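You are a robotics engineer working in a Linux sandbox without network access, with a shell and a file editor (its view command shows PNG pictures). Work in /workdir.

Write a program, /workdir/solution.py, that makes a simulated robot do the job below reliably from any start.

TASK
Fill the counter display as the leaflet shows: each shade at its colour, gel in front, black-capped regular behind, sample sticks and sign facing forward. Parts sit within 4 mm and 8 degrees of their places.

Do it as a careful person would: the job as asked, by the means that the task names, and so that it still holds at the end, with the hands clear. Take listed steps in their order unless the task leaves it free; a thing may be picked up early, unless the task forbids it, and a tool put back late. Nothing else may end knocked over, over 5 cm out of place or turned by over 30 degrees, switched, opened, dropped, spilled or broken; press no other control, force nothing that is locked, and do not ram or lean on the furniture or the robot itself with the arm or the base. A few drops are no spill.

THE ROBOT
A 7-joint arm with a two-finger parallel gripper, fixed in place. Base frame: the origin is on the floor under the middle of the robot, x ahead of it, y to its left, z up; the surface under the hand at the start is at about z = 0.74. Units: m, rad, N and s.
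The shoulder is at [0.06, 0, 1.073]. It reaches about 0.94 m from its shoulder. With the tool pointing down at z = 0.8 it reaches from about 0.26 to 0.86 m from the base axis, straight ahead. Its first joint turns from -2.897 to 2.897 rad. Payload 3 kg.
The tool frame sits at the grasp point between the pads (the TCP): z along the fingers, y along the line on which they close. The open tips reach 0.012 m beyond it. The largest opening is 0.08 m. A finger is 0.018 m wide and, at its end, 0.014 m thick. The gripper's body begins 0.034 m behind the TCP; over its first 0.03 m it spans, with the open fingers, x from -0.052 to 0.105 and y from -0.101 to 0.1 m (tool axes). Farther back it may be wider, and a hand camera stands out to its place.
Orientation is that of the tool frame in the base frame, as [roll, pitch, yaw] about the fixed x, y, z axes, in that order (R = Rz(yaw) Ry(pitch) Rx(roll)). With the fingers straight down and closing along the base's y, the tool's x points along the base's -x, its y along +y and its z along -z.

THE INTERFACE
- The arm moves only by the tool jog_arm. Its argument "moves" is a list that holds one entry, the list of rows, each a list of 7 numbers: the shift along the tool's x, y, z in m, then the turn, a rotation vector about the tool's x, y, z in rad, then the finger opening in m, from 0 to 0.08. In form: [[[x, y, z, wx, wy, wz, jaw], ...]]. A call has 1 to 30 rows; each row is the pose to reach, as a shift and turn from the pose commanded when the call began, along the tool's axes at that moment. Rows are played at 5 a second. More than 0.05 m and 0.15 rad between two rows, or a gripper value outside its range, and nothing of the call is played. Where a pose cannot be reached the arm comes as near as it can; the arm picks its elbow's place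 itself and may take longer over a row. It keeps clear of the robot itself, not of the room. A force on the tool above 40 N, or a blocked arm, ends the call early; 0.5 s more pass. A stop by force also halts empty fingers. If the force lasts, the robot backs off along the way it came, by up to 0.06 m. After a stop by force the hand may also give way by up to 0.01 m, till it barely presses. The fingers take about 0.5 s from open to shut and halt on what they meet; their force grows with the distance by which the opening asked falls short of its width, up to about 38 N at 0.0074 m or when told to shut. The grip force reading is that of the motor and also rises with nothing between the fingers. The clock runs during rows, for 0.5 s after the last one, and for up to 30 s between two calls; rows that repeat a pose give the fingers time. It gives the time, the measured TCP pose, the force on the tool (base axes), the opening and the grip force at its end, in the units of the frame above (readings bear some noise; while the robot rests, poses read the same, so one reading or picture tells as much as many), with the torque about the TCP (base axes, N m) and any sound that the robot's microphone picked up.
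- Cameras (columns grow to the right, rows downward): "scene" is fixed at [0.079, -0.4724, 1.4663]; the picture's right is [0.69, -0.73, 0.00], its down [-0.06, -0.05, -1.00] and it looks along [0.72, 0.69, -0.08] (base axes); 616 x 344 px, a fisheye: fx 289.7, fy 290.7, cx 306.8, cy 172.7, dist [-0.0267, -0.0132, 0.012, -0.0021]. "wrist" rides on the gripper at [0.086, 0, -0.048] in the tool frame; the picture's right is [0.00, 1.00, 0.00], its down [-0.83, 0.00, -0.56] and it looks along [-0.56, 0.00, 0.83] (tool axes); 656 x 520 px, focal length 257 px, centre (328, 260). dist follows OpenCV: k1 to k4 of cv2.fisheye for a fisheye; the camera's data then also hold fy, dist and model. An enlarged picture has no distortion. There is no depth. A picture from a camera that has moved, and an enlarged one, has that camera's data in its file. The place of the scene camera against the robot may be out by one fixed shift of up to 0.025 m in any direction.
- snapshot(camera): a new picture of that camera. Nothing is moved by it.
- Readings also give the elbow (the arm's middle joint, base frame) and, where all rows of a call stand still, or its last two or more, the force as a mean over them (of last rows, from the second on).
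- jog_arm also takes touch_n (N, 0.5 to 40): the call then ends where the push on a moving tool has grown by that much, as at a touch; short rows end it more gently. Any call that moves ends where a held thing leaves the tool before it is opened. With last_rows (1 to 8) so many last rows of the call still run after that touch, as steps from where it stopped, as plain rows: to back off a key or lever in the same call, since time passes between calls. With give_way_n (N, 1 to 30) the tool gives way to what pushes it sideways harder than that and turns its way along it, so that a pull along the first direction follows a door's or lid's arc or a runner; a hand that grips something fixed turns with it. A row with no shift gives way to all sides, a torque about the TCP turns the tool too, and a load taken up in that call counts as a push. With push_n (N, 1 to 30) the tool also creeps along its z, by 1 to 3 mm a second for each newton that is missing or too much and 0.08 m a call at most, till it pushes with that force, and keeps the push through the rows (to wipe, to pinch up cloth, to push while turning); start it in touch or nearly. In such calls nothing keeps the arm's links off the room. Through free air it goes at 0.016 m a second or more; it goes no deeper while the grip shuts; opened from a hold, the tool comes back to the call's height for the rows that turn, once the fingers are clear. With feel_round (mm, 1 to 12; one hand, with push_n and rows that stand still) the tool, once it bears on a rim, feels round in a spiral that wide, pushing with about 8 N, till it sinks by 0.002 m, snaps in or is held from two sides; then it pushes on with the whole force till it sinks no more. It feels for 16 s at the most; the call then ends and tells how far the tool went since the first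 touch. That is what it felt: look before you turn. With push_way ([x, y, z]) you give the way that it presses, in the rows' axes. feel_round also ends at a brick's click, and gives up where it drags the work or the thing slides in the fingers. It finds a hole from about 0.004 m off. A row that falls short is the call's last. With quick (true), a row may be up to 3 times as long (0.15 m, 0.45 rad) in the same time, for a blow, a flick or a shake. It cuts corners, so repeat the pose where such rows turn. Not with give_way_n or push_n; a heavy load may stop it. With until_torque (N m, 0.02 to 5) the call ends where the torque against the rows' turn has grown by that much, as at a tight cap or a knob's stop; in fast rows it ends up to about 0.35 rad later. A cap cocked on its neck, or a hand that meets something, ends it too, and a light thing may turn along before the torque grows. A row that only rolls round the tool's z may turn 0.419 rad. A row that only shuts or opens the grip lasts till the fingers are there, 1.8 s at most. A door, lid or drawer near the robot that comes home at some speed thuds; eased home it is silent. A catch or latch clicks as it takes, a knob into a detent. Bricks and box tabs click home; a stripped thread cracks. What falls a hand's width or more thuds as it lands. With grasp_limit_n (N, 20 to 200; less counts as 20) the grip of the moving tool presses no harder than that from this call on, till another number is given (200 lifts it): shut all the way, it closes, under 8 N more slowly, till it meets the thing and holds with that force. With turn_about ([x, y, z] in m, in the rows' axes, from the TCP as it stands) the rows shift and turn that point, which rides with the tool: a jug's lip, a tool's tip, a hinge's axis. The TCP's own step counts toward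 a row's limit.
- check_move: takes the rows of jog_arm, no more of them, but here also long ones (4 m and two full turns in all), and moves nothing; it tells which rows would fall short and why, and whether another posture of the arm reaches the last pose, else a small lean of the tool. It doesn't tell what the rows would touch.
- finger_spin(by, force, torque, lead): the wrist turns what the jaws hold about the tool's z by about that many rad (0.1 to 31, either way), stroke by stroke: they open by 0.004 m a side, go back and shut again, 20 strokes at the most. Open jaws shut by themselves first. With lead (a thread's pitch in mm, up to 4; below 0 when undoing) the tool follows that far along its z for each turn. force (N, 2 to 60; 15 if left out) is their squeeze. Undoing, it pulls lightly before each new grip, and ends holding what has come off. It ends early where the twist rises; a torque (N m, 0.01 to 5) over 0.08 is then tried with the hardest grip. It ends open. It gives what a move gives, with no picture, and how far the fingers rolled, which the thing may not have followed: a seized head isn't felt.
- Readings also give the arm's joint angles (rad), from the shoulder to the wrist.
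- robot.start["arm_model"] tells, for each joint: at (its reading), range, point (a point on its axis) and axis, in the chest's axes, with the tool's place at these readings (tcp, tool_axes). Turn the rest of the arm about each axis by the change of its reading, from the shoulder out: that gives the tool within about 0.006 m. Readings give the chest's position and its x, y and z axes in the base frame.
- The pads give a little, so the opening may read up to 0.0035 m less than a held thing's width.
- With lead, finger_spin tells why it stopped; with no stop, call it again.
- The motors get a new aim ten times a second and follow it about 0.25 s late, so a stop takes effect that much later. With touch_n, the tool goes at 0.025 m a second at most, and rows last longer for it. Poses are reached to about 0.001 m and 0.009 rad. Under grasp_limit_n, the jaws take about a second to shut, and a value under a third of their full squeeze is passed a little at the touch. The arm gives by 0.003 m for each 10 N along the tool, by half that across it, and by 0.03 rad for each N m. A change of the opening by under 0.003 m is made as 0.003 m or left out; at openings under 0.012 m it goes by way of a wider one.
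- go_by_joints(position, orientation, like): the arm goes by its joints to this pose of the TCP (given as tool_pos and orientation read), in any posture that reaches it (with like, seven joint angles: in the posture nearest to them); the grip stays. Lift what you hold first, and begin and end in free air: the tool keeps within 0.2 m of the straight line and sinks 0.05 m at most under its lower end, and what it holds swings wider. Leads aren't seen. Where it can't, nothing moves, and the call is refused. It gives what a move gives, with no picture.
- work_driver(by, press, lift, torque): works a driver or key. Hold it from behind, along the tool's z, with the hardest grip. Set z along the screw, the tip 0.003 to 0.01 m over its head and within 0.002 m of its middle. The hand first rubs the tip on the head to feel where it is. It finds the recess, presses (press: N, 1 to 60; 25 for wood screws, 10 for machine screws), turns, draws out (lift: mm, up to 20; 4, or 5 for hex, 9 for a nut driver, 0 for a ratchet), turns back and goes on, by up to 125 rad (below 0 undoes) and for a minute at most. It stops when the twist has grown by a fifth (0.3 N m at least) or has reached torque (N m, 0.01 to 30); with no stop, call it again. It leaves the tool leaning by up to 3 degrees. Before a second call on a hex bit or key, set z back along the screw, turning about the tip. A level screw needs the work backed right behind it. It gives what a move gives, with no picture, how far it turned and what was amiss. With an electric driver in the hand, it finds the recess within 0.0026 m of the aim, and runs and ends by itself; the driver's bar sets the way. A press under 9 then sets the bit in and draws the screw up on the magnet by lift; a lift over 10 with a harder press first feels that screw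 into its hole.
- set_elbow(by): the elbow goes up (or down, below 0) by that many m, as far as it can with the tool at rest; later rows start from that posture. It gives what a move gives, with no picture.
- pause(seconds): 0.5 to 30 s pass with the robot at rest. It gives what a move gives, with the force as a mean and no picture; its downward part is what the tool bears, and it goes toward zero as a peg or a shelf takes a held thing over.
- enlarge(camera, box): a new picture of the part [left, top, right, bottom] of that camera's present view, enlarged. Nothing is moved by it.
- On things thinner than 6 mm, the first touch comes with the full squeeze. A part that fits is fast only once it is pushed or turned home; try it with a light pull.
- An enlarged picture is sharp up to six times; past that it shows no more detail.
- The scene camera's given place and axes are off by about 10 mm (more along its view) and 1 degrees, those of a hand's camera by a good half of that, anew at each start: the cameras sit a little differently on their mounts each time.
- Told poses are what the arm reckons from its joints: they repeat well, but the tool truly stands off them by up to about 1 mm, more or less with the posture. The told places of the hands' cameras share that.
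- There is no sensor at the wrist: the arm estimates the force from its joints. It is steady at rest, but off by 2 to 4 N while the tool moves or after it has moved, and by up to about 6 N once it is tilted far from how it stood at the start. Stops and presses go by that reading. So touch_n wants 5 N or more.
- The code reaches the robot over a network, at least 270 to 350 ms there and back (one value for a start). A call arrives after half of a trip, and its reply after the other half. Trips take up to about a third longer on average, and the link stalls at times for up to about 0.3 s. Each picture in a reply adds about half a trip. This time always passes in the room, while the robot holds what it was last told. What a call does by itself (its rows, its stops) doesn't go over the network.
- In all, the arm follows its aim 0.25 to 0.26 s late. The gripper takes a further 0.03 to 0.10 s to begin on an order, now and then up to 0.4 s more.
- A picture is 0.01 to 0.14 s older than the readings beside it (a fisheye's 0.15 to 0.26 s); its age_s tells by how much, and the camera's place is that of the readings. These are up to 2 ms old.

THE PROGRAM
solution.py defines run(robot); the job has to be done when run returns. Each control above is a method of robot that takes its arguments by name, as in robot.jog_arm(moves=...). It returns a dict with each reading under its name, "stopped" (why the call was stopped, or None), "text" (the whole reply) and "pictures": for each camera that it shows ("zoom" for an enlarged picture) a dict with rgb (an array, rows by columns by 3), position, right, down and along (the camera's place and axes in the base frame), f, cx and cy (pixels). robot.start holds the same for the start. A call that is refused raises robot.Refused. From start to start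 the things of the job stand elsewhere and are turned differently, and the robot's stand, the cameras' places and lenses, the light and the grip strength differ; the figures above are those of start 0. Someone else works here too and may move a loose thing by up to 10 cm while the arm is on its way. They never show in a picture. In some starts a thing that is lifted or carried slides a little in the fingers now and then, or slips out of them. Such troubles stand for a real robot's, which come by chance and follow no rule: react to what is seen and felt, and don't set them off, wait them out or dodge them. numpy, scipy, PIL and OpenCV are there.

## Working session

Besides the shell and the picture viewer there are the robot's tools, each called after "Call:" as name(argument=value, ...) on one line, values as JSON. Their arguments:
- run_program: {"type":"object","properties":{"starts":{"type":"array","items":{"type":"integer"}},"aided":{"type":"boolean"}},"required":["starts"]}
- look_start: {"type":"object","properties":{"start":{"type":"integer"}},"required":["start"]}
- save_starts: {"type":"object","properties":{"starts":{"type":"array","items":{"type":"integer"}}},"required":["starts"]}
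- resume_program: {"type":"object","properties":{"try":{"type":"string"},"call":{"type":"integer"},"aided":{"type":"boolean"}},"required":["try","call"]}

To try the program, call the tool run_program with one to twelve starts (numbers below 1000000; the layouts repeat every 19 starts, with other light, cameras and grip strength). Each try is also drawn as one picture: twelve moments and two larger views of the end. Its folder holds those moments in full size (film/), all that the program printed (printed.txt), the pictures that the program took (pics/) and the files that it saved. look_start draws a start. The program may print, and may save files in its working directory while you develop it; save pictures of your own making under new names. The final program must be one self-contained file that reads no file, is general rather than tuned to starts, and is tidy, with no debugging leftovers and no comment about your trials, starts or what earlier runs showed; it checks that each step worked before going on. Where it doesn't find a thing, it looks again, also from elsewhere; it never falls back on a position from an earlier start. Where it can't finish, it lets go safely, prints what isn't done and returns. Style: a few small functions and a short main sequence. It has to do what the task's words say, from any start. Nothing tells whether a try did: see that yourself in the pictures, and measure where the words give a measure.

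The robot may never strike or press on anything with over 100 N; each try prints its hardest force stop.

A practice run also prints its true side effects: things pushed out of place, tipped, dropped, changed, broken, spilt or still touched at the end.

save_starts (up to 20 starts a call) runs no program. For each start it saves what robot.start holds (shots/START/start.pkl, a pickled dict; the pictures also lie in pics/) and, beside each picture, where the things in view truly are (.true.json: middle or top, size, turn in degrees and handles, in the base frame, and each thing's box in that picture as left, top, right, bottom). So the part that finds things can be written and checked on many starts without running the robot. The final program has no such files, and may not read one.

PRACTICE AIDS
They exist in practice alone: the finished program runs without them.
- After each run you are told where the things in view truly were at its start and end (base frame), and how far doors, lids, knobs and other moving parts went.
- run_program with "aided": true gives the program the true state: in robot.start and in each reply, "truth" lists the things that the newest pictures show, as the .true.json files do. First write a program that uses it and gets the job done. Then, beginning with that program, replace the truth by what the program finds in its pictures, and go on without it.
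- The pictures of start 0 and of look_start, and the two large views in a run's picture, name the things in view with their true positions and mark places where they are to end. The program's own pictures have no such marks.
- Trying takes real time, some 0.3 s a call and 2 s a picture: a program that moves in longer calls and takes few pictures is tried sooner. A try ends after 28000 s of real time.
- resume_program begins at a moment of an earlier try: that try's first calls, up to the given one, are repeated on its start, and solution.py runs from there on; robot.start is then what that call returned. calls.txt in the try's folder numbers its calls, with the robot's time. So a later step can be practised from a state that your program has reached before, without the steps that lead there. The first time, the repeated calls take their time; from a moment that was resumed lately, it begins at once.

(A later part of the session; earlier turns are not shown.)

View /workdir/dev/sheet_w12.png

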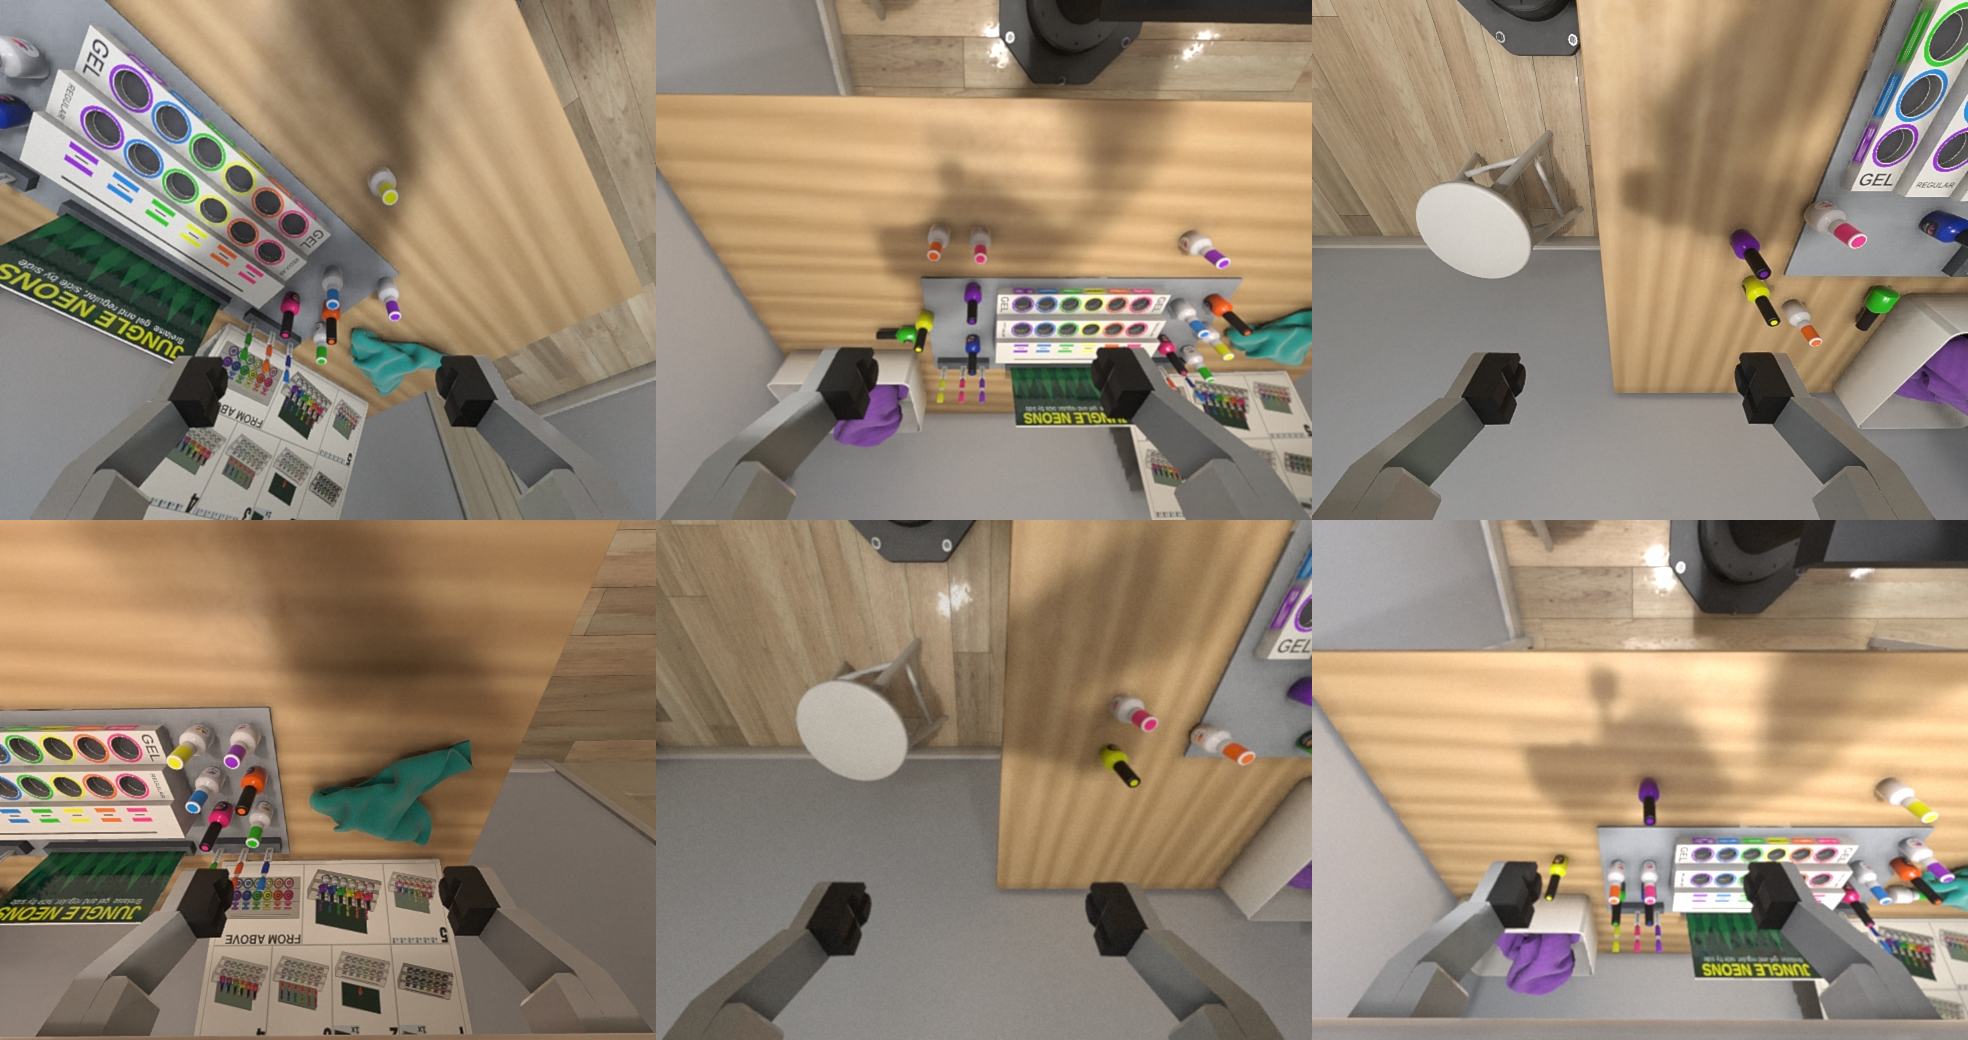

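```bash
cd /workdir; cat > dev/lib0.py <<'E'
import numpy as np, pickle, cv2
from scipy.spatial.transform import Rotation as Rot
np.set_printoptions(precision=4,suppress=True,linewidth=200)
def rz(a): return Rot.from_euler('z',a).as_matrix()
def rx(a): return Rot.from_euler('x',a).as_matrix()
def ry(a): return Rot.from_euler('y',a).as_matrix()
class Arm:
    def __init__(s,robot):
        s.r=robot; s.last=robot.start
        s.p=np.array(s.last['tool_pos'],float); s.R=Rot.from_euler('xyz',s.last['orientation']).as_matrix(); s.jaw=0.08
    def meas(s):
        return np.array(s.last['tool_pos'],float),Rot.from_euler('xyz',s.last['orientation']).as_matrix()
    def go(s,p,R=None,jaw=None,step=0.04,rstep=0.13,hold=0,**kw):
        R=s.R if R is None else R; jaw=s.jaw if jaw is None else jaw
        p=np.array(p,float)
        while True:
            d=s.R.T@(p-s.p); w=Rot.from_matrix(s.R.T@R).as_rotvec()
            n=max(1,int(np.ceil(max(np.linalg.norm(d)/step,np.linalg.norm(w)/rstep))))
            m=min(n,30-hold)
            rows=[[*map(float,d*k/n),*map(float,w*k/n),float(jaw)] for k in range(1,m+1)]
            rows+= [rows[-1]]*hold
            s.last=s.r.jog_arm(moves=[rows],**kw)
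            s.jaw=jaw
            if s.last['stopped']:
                print('STOP',s.last['text']); s.p,s.R=s.meas(); return s.last
            s.p=s.p+s.R@(d*m/n); s.R=s.R@Rot.from_rotvec(w*m/n).as_matrix()
            if m==n: return s.last
def down(yaw):
    # yaw: heading of the tool's -x
    return rz(yaw)@np.diag([-1.,1,-1])
E
cat dev/lib0.py > solution.py; cat >> solution.py <<'E'
def run(robot):
    A=Arm(robot)
    D=[t for t in robot.start['truth'] if 'display' in t['name']] if isinstance(robot.start['truth'],list) else None
    print(robot.start['truth'])
    D=D[0]; c=np.array(D['centre']); c[2]=0; yaw=np.radians(D['yaw']); RD=rz(yaw)
    W=lambda x,y,z: c+RD@np.array([x,y,z])
    F=down(yaw+np.pi/2)
    out=[]
    def shot(name,boxes=()):
        r=robot.snapshot(camera='wrist'); out.append((name,r))
        for b in boxes:
            out.append((name+'z',robot.enlarge(camera='wrist',box=b)))
    r=A.go(W(0,-0.02,1.0),F); print(r['text'],r.keys(),r['pictures'].keys())
    shot('disp',[[200,160,456,360]])
    print(out[-1][1]['text'],{k:(v if k!='rgb' else v.shape) for k,v in out[-1][1]['pictures']['zoom'].items()})
    A.go(W(0,0.0,0.93),F); shot('disp2',[[100,100,328,300],[328,100,556,300],[270,180,380,270]])
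    A.go(W(0,-0.02,1.0),F)
    A.go(W(-0.3,-0.02,1.0),F@ry(-0.7)); shot('leaf',[[150,60,500,340]])
    A.go(W(-0.3,-0.05,0.95),F@ry(-0.5)); shot('leaf2',[[150,60,500,340]])
    pickle.dump(out,open('out.pkl','wb'))
E
```

```text
(no output)
```

Call:
run_program(starts=[15], aided=true)

```text
start 15: the program ran to its end; ended at 16 s after 15 calls; force stops 0; side effects: none; picture: runs/003_start15/film.png
truly, at the start (base frame, m): stepped counter display middle [0.625, -0.14, 0.774], turned -90.0 degrees; pink gel tester middle [0.413, -0.331, 0.779], turned 111.0 degrees; pink regular tester middle [0.69, 0.065, 0.79], turned -90.0 degrees; pink sample stick middle [0.767, -0.368, 0.798], turned -90.0 degrees; orange gel tester middle [0.638, -0.485, 0.779], turned -174.0 degrees; orange regular tester middle [0.625, 0.128, 0.79], turned -56.0 degrees; orange sample stick middle [0.767, 0.088, 0.798], turned -90.0 degrees; yellow gel tester middle [0.56, 0.065, 0.787], turned -124.0 degrees; yellow regular tester middle [0.441, -0.437, 0.782], turned 147.0 degrees; yellow sample stick middle [0.767, -0.411, 0.798], turned -90.0 degrees; green gel tester middle [0.69, 0.128, 0.787], turned -124.0 degrees; green regular tester middle [0.69, -0.408, 0.79], turned -107.0 degrees; green sample stick middle [0.767, 0.045, 0.798], turned -90.0 degrees; blue gel tester middle [0.625, 0.065, 0.787], turned -107.0 degrees; blue regular tester middle [0.69, -0.345, 0.79], turned -73.0 degrees; blue sample stick middle [0.767, 0.131, 0.798], turned -90.0 degrees
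truly, at the end (base frame, m): stepped counter display middle [0.625, -0.14, 0.774], turned -90.0 degrees; pink gel tester middle [0.413, -0.331, 0.779], turned 111.0 degrees; pink regular tester middle [0.69, 0.065, 0.79], turned -90.0 degrees; pink sample stick middle [0.767, -0.368, 0.798], turned -90.0 degrees; orange gel tester middle [0.638, -0.485, 0.779], turned -174.0 degrees; orange regular tester middle [0.625, 0.128, 0.79], turned -56.0 degrees; orange sample stick middle [0.767, 0.088, 0.798], turned -90.0 degrees; yellow gel tester middle [0.56, 0.065, 0.787], turned -124.0 degrees; yellow regular tester middle [0.441, -0.437, 0.782], turned 147.0 degrees; yellow sample stick middle [0.767, -0.411, 0.798], turned -90.0 degrees; green gel tester middle [0.69, 0.128, 0.787], turned -124.0 degrees; green regular tester middle [0.69, -0.408, 0.79], turned -107.0 degrees; green sample stick middle [0.767, 0.045, 0.798], turned -90.0 degrees; blue gel tester middle [0.625, 0.065, 0.787], turned -107.0 degrees; blue regular tester middle [0.69, -0.345, 0.79], turned -73.0 degrees; blue sample stick middle [0.767, 0.131, 0.798], turned -90.0 degrees
 {'name': 'orange sample stick', 'centre': [0.767, 0.088, 0.798], 'size': [0.012, 0.004, 0.1], 'yaw': -90.0, 'tilt': 2, 'foot_top_z': [0.748, 0.848]}, {'name': 'yellow gel tester', 'centre': [0.56, 0.065, 0.787], 'size': [0.033, 0.033, 0.077], 'yaw': -124.0, 'tilt': 0, 'foot_top_z': [0.748, 0.825]}, {'name': 'yellow regular tester', 'centre': [0.441, -0.437, 0.782], 'size': [0.033, 0.033, 0.084], 'yaw': 147.0, 'tilt': 0, 'foot_top_z': [0.74, 0.824]}, {'name': 'yellow sample stick', 'centre': [0.767, -0.411, 0.798], 'size': [0.012, 0.004, 0.1], 'yaw': -90.0, 'tilt': 2, 'foot_top_z': [0.748, 0.848]}, {'name': 'green gel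 tester', 'centre': [0.69, 0.128, 0.787], 'size': [0.033, 0.033, 0.077], 'yaw': -124.0, 'tilt': 0, 'foot_top_z': [0.748, 0.825]}, {'name': 'green regular tester', 'centre': [0.69, -0.408, 0.79], 'size': [0.033, 0.033, 0.084], 'yaw': -107.0, 'tilt': 0, 'foot_top_z': [0.748, 0.832]}, {'name': 'green sample stick', 'centre': [0.767, 0.045, 0.798], 'size': [0.012, 0.004, 0.1], 'yaw': -90.0, 'tilt': 2, 'foot_top_z': [0.748, 0.848]}, {'name': 'blue gel tester', 'centre': [0.625, 0.065, 0.787], 'size': [0.033, 0.033, 0.077], 'yaw': -107.0, 'tilt': 0, 'foot_top_z': [0.748, 0.825]}, {'name': 'blue regular tester', 'centre': [0.69, -0.345, 0.79], 'size': [0.033, 0.033, 0.084], 'yaw': -73.0, 'tilt': 0, 'foot_top_z': [0.748, 0.832]}, {'name': 'blue sample stick', 'centre': [0.767, 0.131, 0.798], 'size': [0.012, 0.004, 0.1], 'yaw': -90.0, 'tilt': 2, 'foot_top_z': [0.748, 0.848]}]
time_s: 3.5
tool_pos: [0.6044, -0.1399, 0.9999]
orientation: [-3.141, 0.002, -3.14]
wrist_force: [0.5, -0.8, -0.9]
ft_torque: [0.06, 0.08, -0.02]
width: 0.0799
gripper_force: 0.0
joint angles: [0.099, 0.127, -0.358, 2.11, 0.058, 0.911, -0.295]
elbow: [0.179, -0.0169, 1.3771]
joints allow a turn about the tool's z of: [2.443, -3.316]
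chest position: [0.0, 0.0, 1.0729]
chest axes: [[1.0, 0.0, 0.0], [0.0, 1.0, 0.0], [0.0, 0.0, 1.0]] dict_keys(['stopped', 'text', 'time_s', 'tool_pos', 'orientation', 'wrist_force', 'ft_torque', 'width', 'gripper_force', 'joint angles', 'elbow', "joints allow a turn about the tool's z of", 'chest position', 'chest axes', 'truth', 'pictures']) dict_keys([])
2.56 times; it has an f, cx and cy of its own {'position': array([ 0.5193, -0.1395,  1.0479]), 'right': array([-0.0008,  1.    ,  0.0011]), 'down': array([0.8258, 0.    , 0.5639]), 'along': array([ 0.5639,  0.0014, -0.8258]), 'f': 659.5, 'cx': 328.0, 'cy': 260.0, 'age_s': 0.053, 'rgb': (520, 656, 3)}
```

```bash
cd /workdir; ls runs/003_start15 runs/003_start15/*/; cat runs/003_start15/calls.txt | cut -c1-200
```

```text
runs/003_start15:
calls.txt
film
film.png
out.pkl
pics
printed.txt
solution.py

runs/003_start15/film/:
00_0s.png
01_0s.png
02_6s.png
03_6s.png
04_6s.png
05_6s.png
06_12s.png
07_12s.png
08_12s.png
09_12s.png
10_16s.png
11_16s.png

runs/003_start15/pics/:
000_scene.json
000_scene.png
000_wrist.json
000_wrist.png
002_wrist.json
002_wrist.png
003_zoom.json
003_zoom.png
006_wrist.json
006_wrist.png
007_zoom.json
007_zoom.png
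008_zoom.json
008_zoom.png
009_zoom.json
009_zoom.png
013_wrist.json
013_wrist.png
014_zoom.json
014_zoom.png
016_wrist.json
016_wrist.png
017_zoom.json
017_zoom.png
1 3.5 s jog_arm
2 3.8 s snapshot
3 4.3 s enlarge
4 5.6 s jog_arm
5 6.0 s snapshot
6 6.5 s enlarge
7 6.9 s enlarge
8 7.4 s enlarge
9 9.5 s jog_arm
10 12.3 s jog_arm
11 12.6 s snapshot
12 13.1 s enlarge
13 14.4 s jog_arm
14 14.7 s snapshot
15 15.2 s enlarge
```

View /workdir/runs/003_start15/film.png

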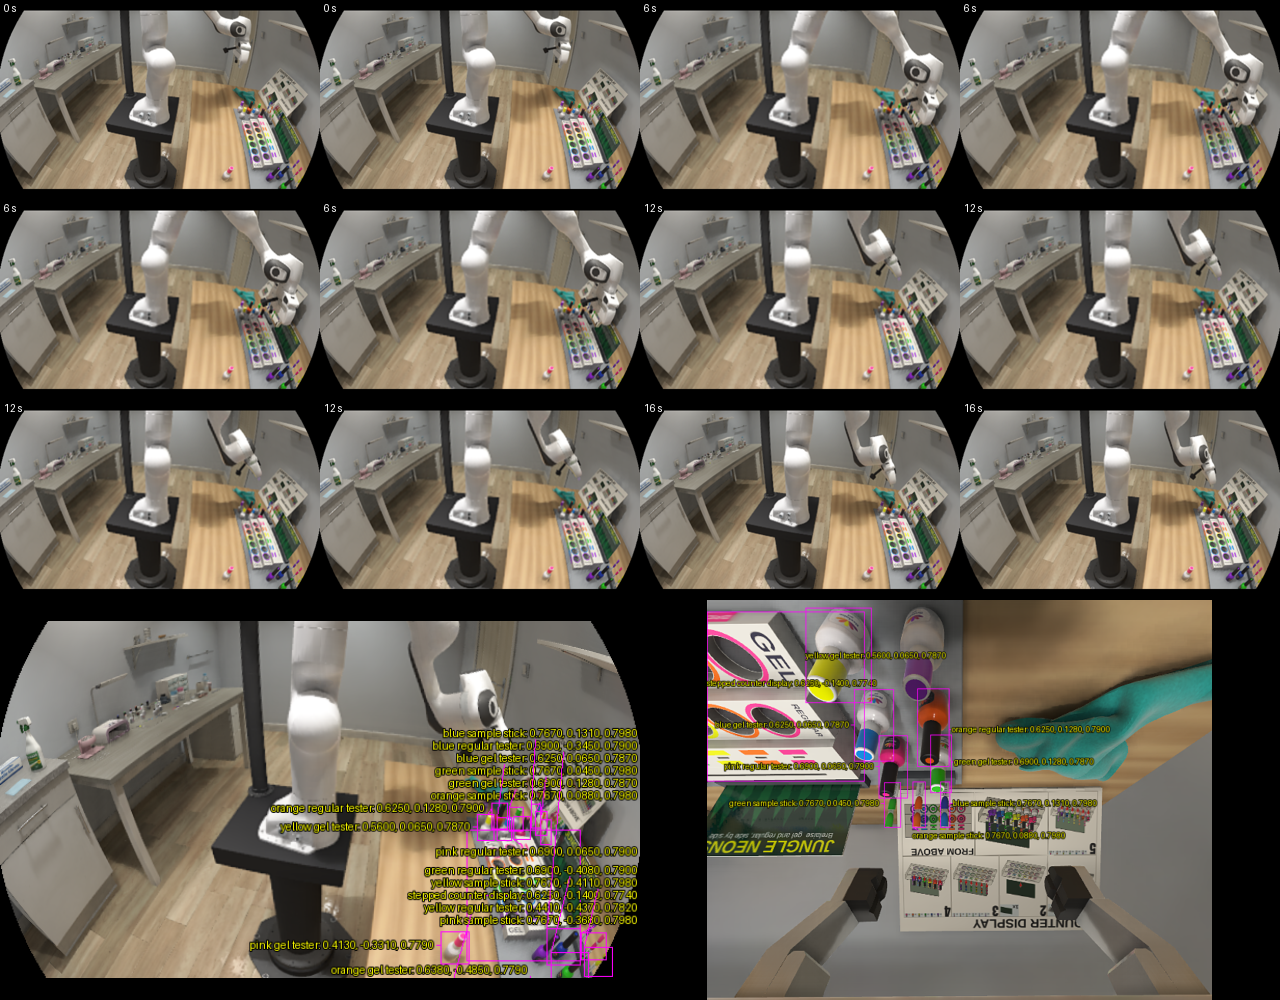

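```bash
cd /workdir; cat > dev/mont.py <<'E'
import sys,numpy as np
from PIL import Image
# mont.py out cols [rot] files
out=sys.argv[1];cols=int(sys.argv[2]);fs=sys.argv[3:]
rot=False
if fs[0]=='rot': rot=True;fs=fs[1:]
ims=[np.array(Image.open(f).convert('RGB')) for f in fs]
if rot: ims=[i[::-1,::-1] for i in ims]
h=max(i.shape[0] for i in ims);w=max(i.shape[1] for i in ims)
S=np.zeros((h*((len(ims)+cols-1)//cols),w*cols,3),np.uint8)
for j,i in enumerate(ims): S[j//cols*h:j//cols*h+i.shape[0],j%cols*w:j%cols*w+i.shape[1]]=i
Image.fromarray(S).save(out)
E
P=runs/003_start15/pics; python3 dev/mont.py dev/m.png 3 rot $P/002_wrist.png $P/006_wrist.png $P/007_zoom.png $P/009_zoom.png $P/013_wrist.png $P/014_zoom.png
```

```text
(no output)
```

View /workdir/dev/m.png

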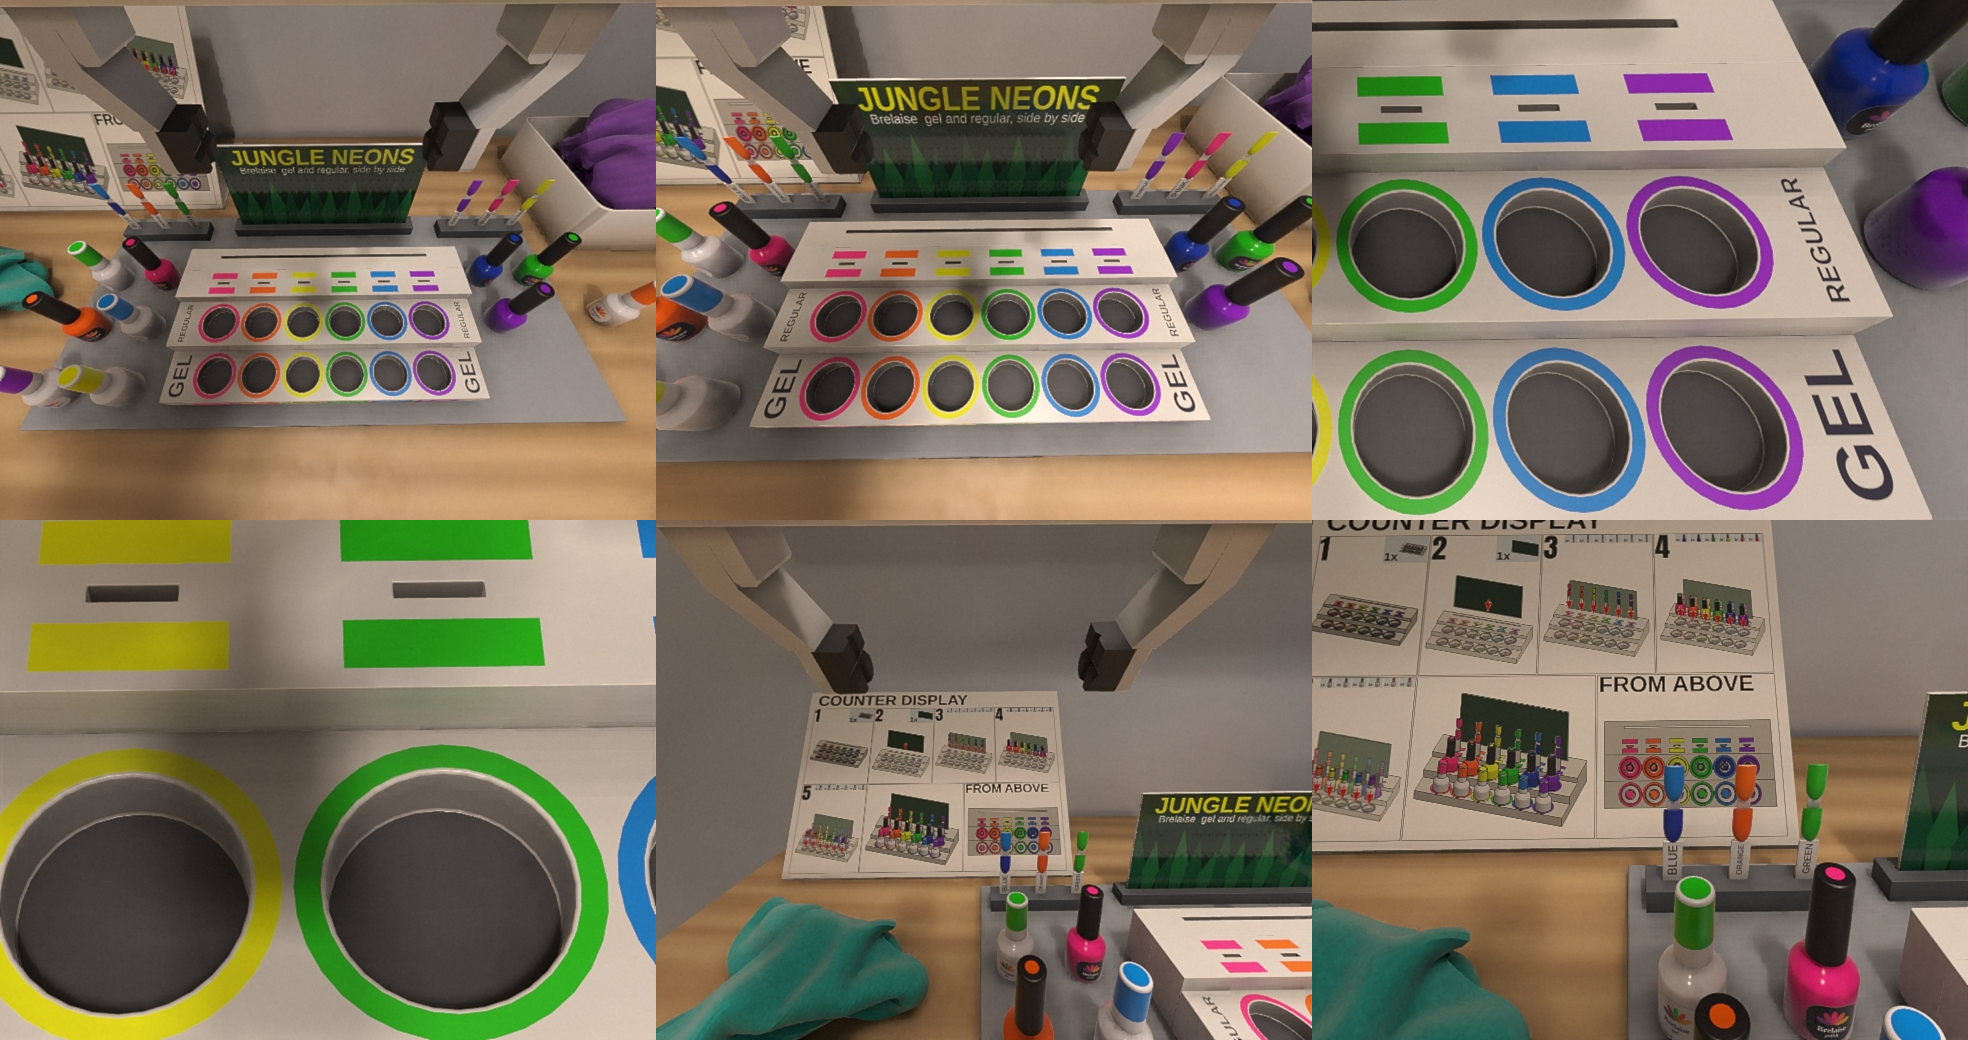

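```bash
cd /workdir; cat dev/lib0.py > solution.py; cat >> solution.py <<'E'
def proj(c,P):
    d=np.asarray(P)-c['position']; z=d@c['along']
    return np.array([c['cx']+c['f']*(d@c['right'])/z,c['cy']+c['f']*(d@c['down'])/z])
def run(robot):
    A=Arm(robot)
    D=[t for t in robot.start['truth'] if 'display' in t['name']]
    D=D[0]; c=np.array(D['centre']); c[2]=0; yaw=np.radians(D['yaw']); RD=rz(yaw)
    W=lambda x,y,z: c+RD@np.array([x,y,z])
    F=down(yaw+np.pi/2)
    out=[]
    def shot(name,targets=()):
        r=robot.snapshot(camera='wrist'); out.append((name,r)); cam=r['pictures']['wrist']
        for P,mag in targets:
            u,v=proj(cam,P) if len(P)==3 else P
            w,h=328/mag,260/mag
            u=np.clip(u,w,656-w);v=np.clip(v,h,520-h)
            out.append((name+'z',robot.enlarge(camera='wrist',box=[int(u-w),int(v-h),int(u+w),int(v+h)])))
    A.go(W(-0.3,-0.02,1.0),F)
    A.go(W(-0.33,0.03,0.93),F@ry(-0.6)); shot('leaf',[((250,260),4),((400,260),4),((250,150),4),((400,150),4),(W(-0.228,0.142,0.8),4)])
    A.go(W(-0.228,0.09,0.90),F@ry(-0.3)); shot('sticks',[(W(-0.228,0.142,0.82),3),(W(-0.228,0.142,0.77),3)])
    A.go(W(-0.228,0.09,0.97),F)
    A.go(W(0.228,0.09,0.97),F)
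    A.go(W(0.228,0.13,0.90),F); shot('sticksR',[(W(0.228,0.142,0.82),3)])
    A.go(W(0.228,0.09,0.97),F)
    A.go(W(0.22,0.142,0.93),F@rz(-np.pi/2)); shot('side',[(W(0.228,0.142,0.82),4),(W(0.12,0.152,0.8),2)])
    A.go(W(0.12,0.142,0.96)); shot('side2',[(W(0.12,0.152,0.86),4),(W(0.12,0.152,0.77),4)])
    A.go(W(0.1,-0.1,0.96),F)
    A.go(W(0.0,-0.12,0.83),F@ry(-0.6));shot('front',[(W(0,-0.05,0.78),2)])
    A.go(A.p,jaw=0.0,hold=3); shot('shut',[((328,380),3)])
    pickle.dump(out,open('out.pkl','wb'))
E
```

```text
(no output)
```

Call:
run_program(starts=[5], aided=true)

```text
start 5: the program ran to its end; ended at 42 s after 33 calls; force stops 0; side effects: none; picture: runs/004_start5/film.png
truly, at the start (base frame, m): stepped counter display middle [0.625, -0.09, 0.774], turned -90.0 degrees; pink gel tester middle [0.665, -0.417, 0.779], turned -28.0 degrees; pink regular tester middle [0.69, 0.115, 0.79], turned -90.0 degrees; pink sample stick middle [0.767, -0.318, 0.798], turned -90.0 degrees; orange gel tester middle [0.483, -0.447, 0.779], turned -4.0 degrees; orange regular tester middle [0.652, 0.196, 0.79], turned 64.0 degrees; orange sample stick middle [0.767, 0.138, 0.798], turned -90.0 degrees; yellow gel tester middle [0.56, 0.115, 0.787], turned -124.0 degrees; yellow regular tester middle [0.631, -0.355, 0.79], turned 162.0 degrees; yellow sample stick middle [0.767, -0.361, 0.798], turned -90.0 degrees; green gel tester middle [0.724, 0.178, 0.787], turned 46.0 degrees; green regular tester middle [0.69, -0.358, 0.79], turned -107.0 degrees; green sample stick middle [0.767, 0.095, 0.798], turned -90.0 degrees; blue gel tester middle [0.625, 0.115, 0.787], turned -107.0 degrees; blue regular tester middle [0.69, -0.295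, 0.79], turned -73.0 degrees; blue sample stick middle [0.767, 0.181, 0.798], turned -90.0 degrees
truly, at the end (base frame, m): stepped counter display middle [0.625, -0.09, 0.774], turned -90.0 degrees; pink gel tester middle [0.665, -0.417, 0.779], turned -28.0 degrees; pink regular tester middle [0.69, 0.115, 0.79], turned -90.0 degrees; pink sample stick middle [0.767, -0.318, 0.798], turned -90.0 degrees; orange regular tester middle [0.652, 0.196, 0.79], turned 64.0 degrees; orange sample stick middle [0.767, 0.138, 0.798], turned -90.0 degrees; yellow gel tester middle [0.56, 0.115, 0.787], turned -124.0 degrees; yellow regular tester middle [0.631, -0.355, 0.79], turned 162.0 degrees; yellow sample stick middle [0.767, -0.361, 0.798], turned -90.0 degrees; green gel tester middle [0.724, 0.178, 0.787], turned 46.0 degrees; green regular tester middle [0.69, -0.358, 0.79], turned -107.0 degrees; green sample stick middle [0.767, 0.095, 0.798], turned -90.0 degrees; blue gel tester middle [0.625, 0.115, 0.787], turned -107.0 degrees; blue regular tester middle [0.69, -0.295, 0.79], turned -73.0 degrees; blue sample stick middle [0.767, 0.181, 0.798], turned -90.0 degrees; purple gel tester middle [0.56, 0.178, 0.787], turned -73.0 degrees
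```

```bash
cd /workdir; P=runs/004_start5/pics; ls $P/*.png | tr '\n' ' '; F=($(ls $P/*.png | tail -n +3)); python3 dev/mont.py dev/m.png 3 rot ${F[@]:0:6};  python3 dev/mont.py dev/m2.png 3 rot ${F[@]:6:6}; python3 dev/mont.py dev/m3.png 3 rot ${F[@]:12:9}
```

```text
runs/004_start5/pics/000_scene.png runs/004_start5/pics/000_wrist.png runs/004_start5/pics/004_wrist.png runs/004_start5/pics/005_zoom.png runs/004_start5/pics/006_zoom.png runs/004_start5/pics/007_zoom.png runs/004_start5/pics/008_zoom.png runs/004_start5/pics/009_zoom.png runs/004_start5/pics/012_wrist.png runs/004_start5/pics/013_zoom.png runs/004_start5/pics/014_zoom.png runs/004_start5/pics/019_wrist.png runs/004_start5/pics/020_zoom.png runs/004_start5/pics/024_wrist.png runs/004_start5/pics/025_zoom.png runs/004_start5/pics/026_zoom.png runs/004_start5/pics/028_wrist.png runs/004_start5/pics/029_zoom.png runs/004_start5/pics/030_zoom.png runs/004_start5/pics/034_wrist.png runs/004_start5/pics/035_zoom.png runs/004_start5/pics/038_wrist.png runs/004_start5/pics/039_zoom.png 
```

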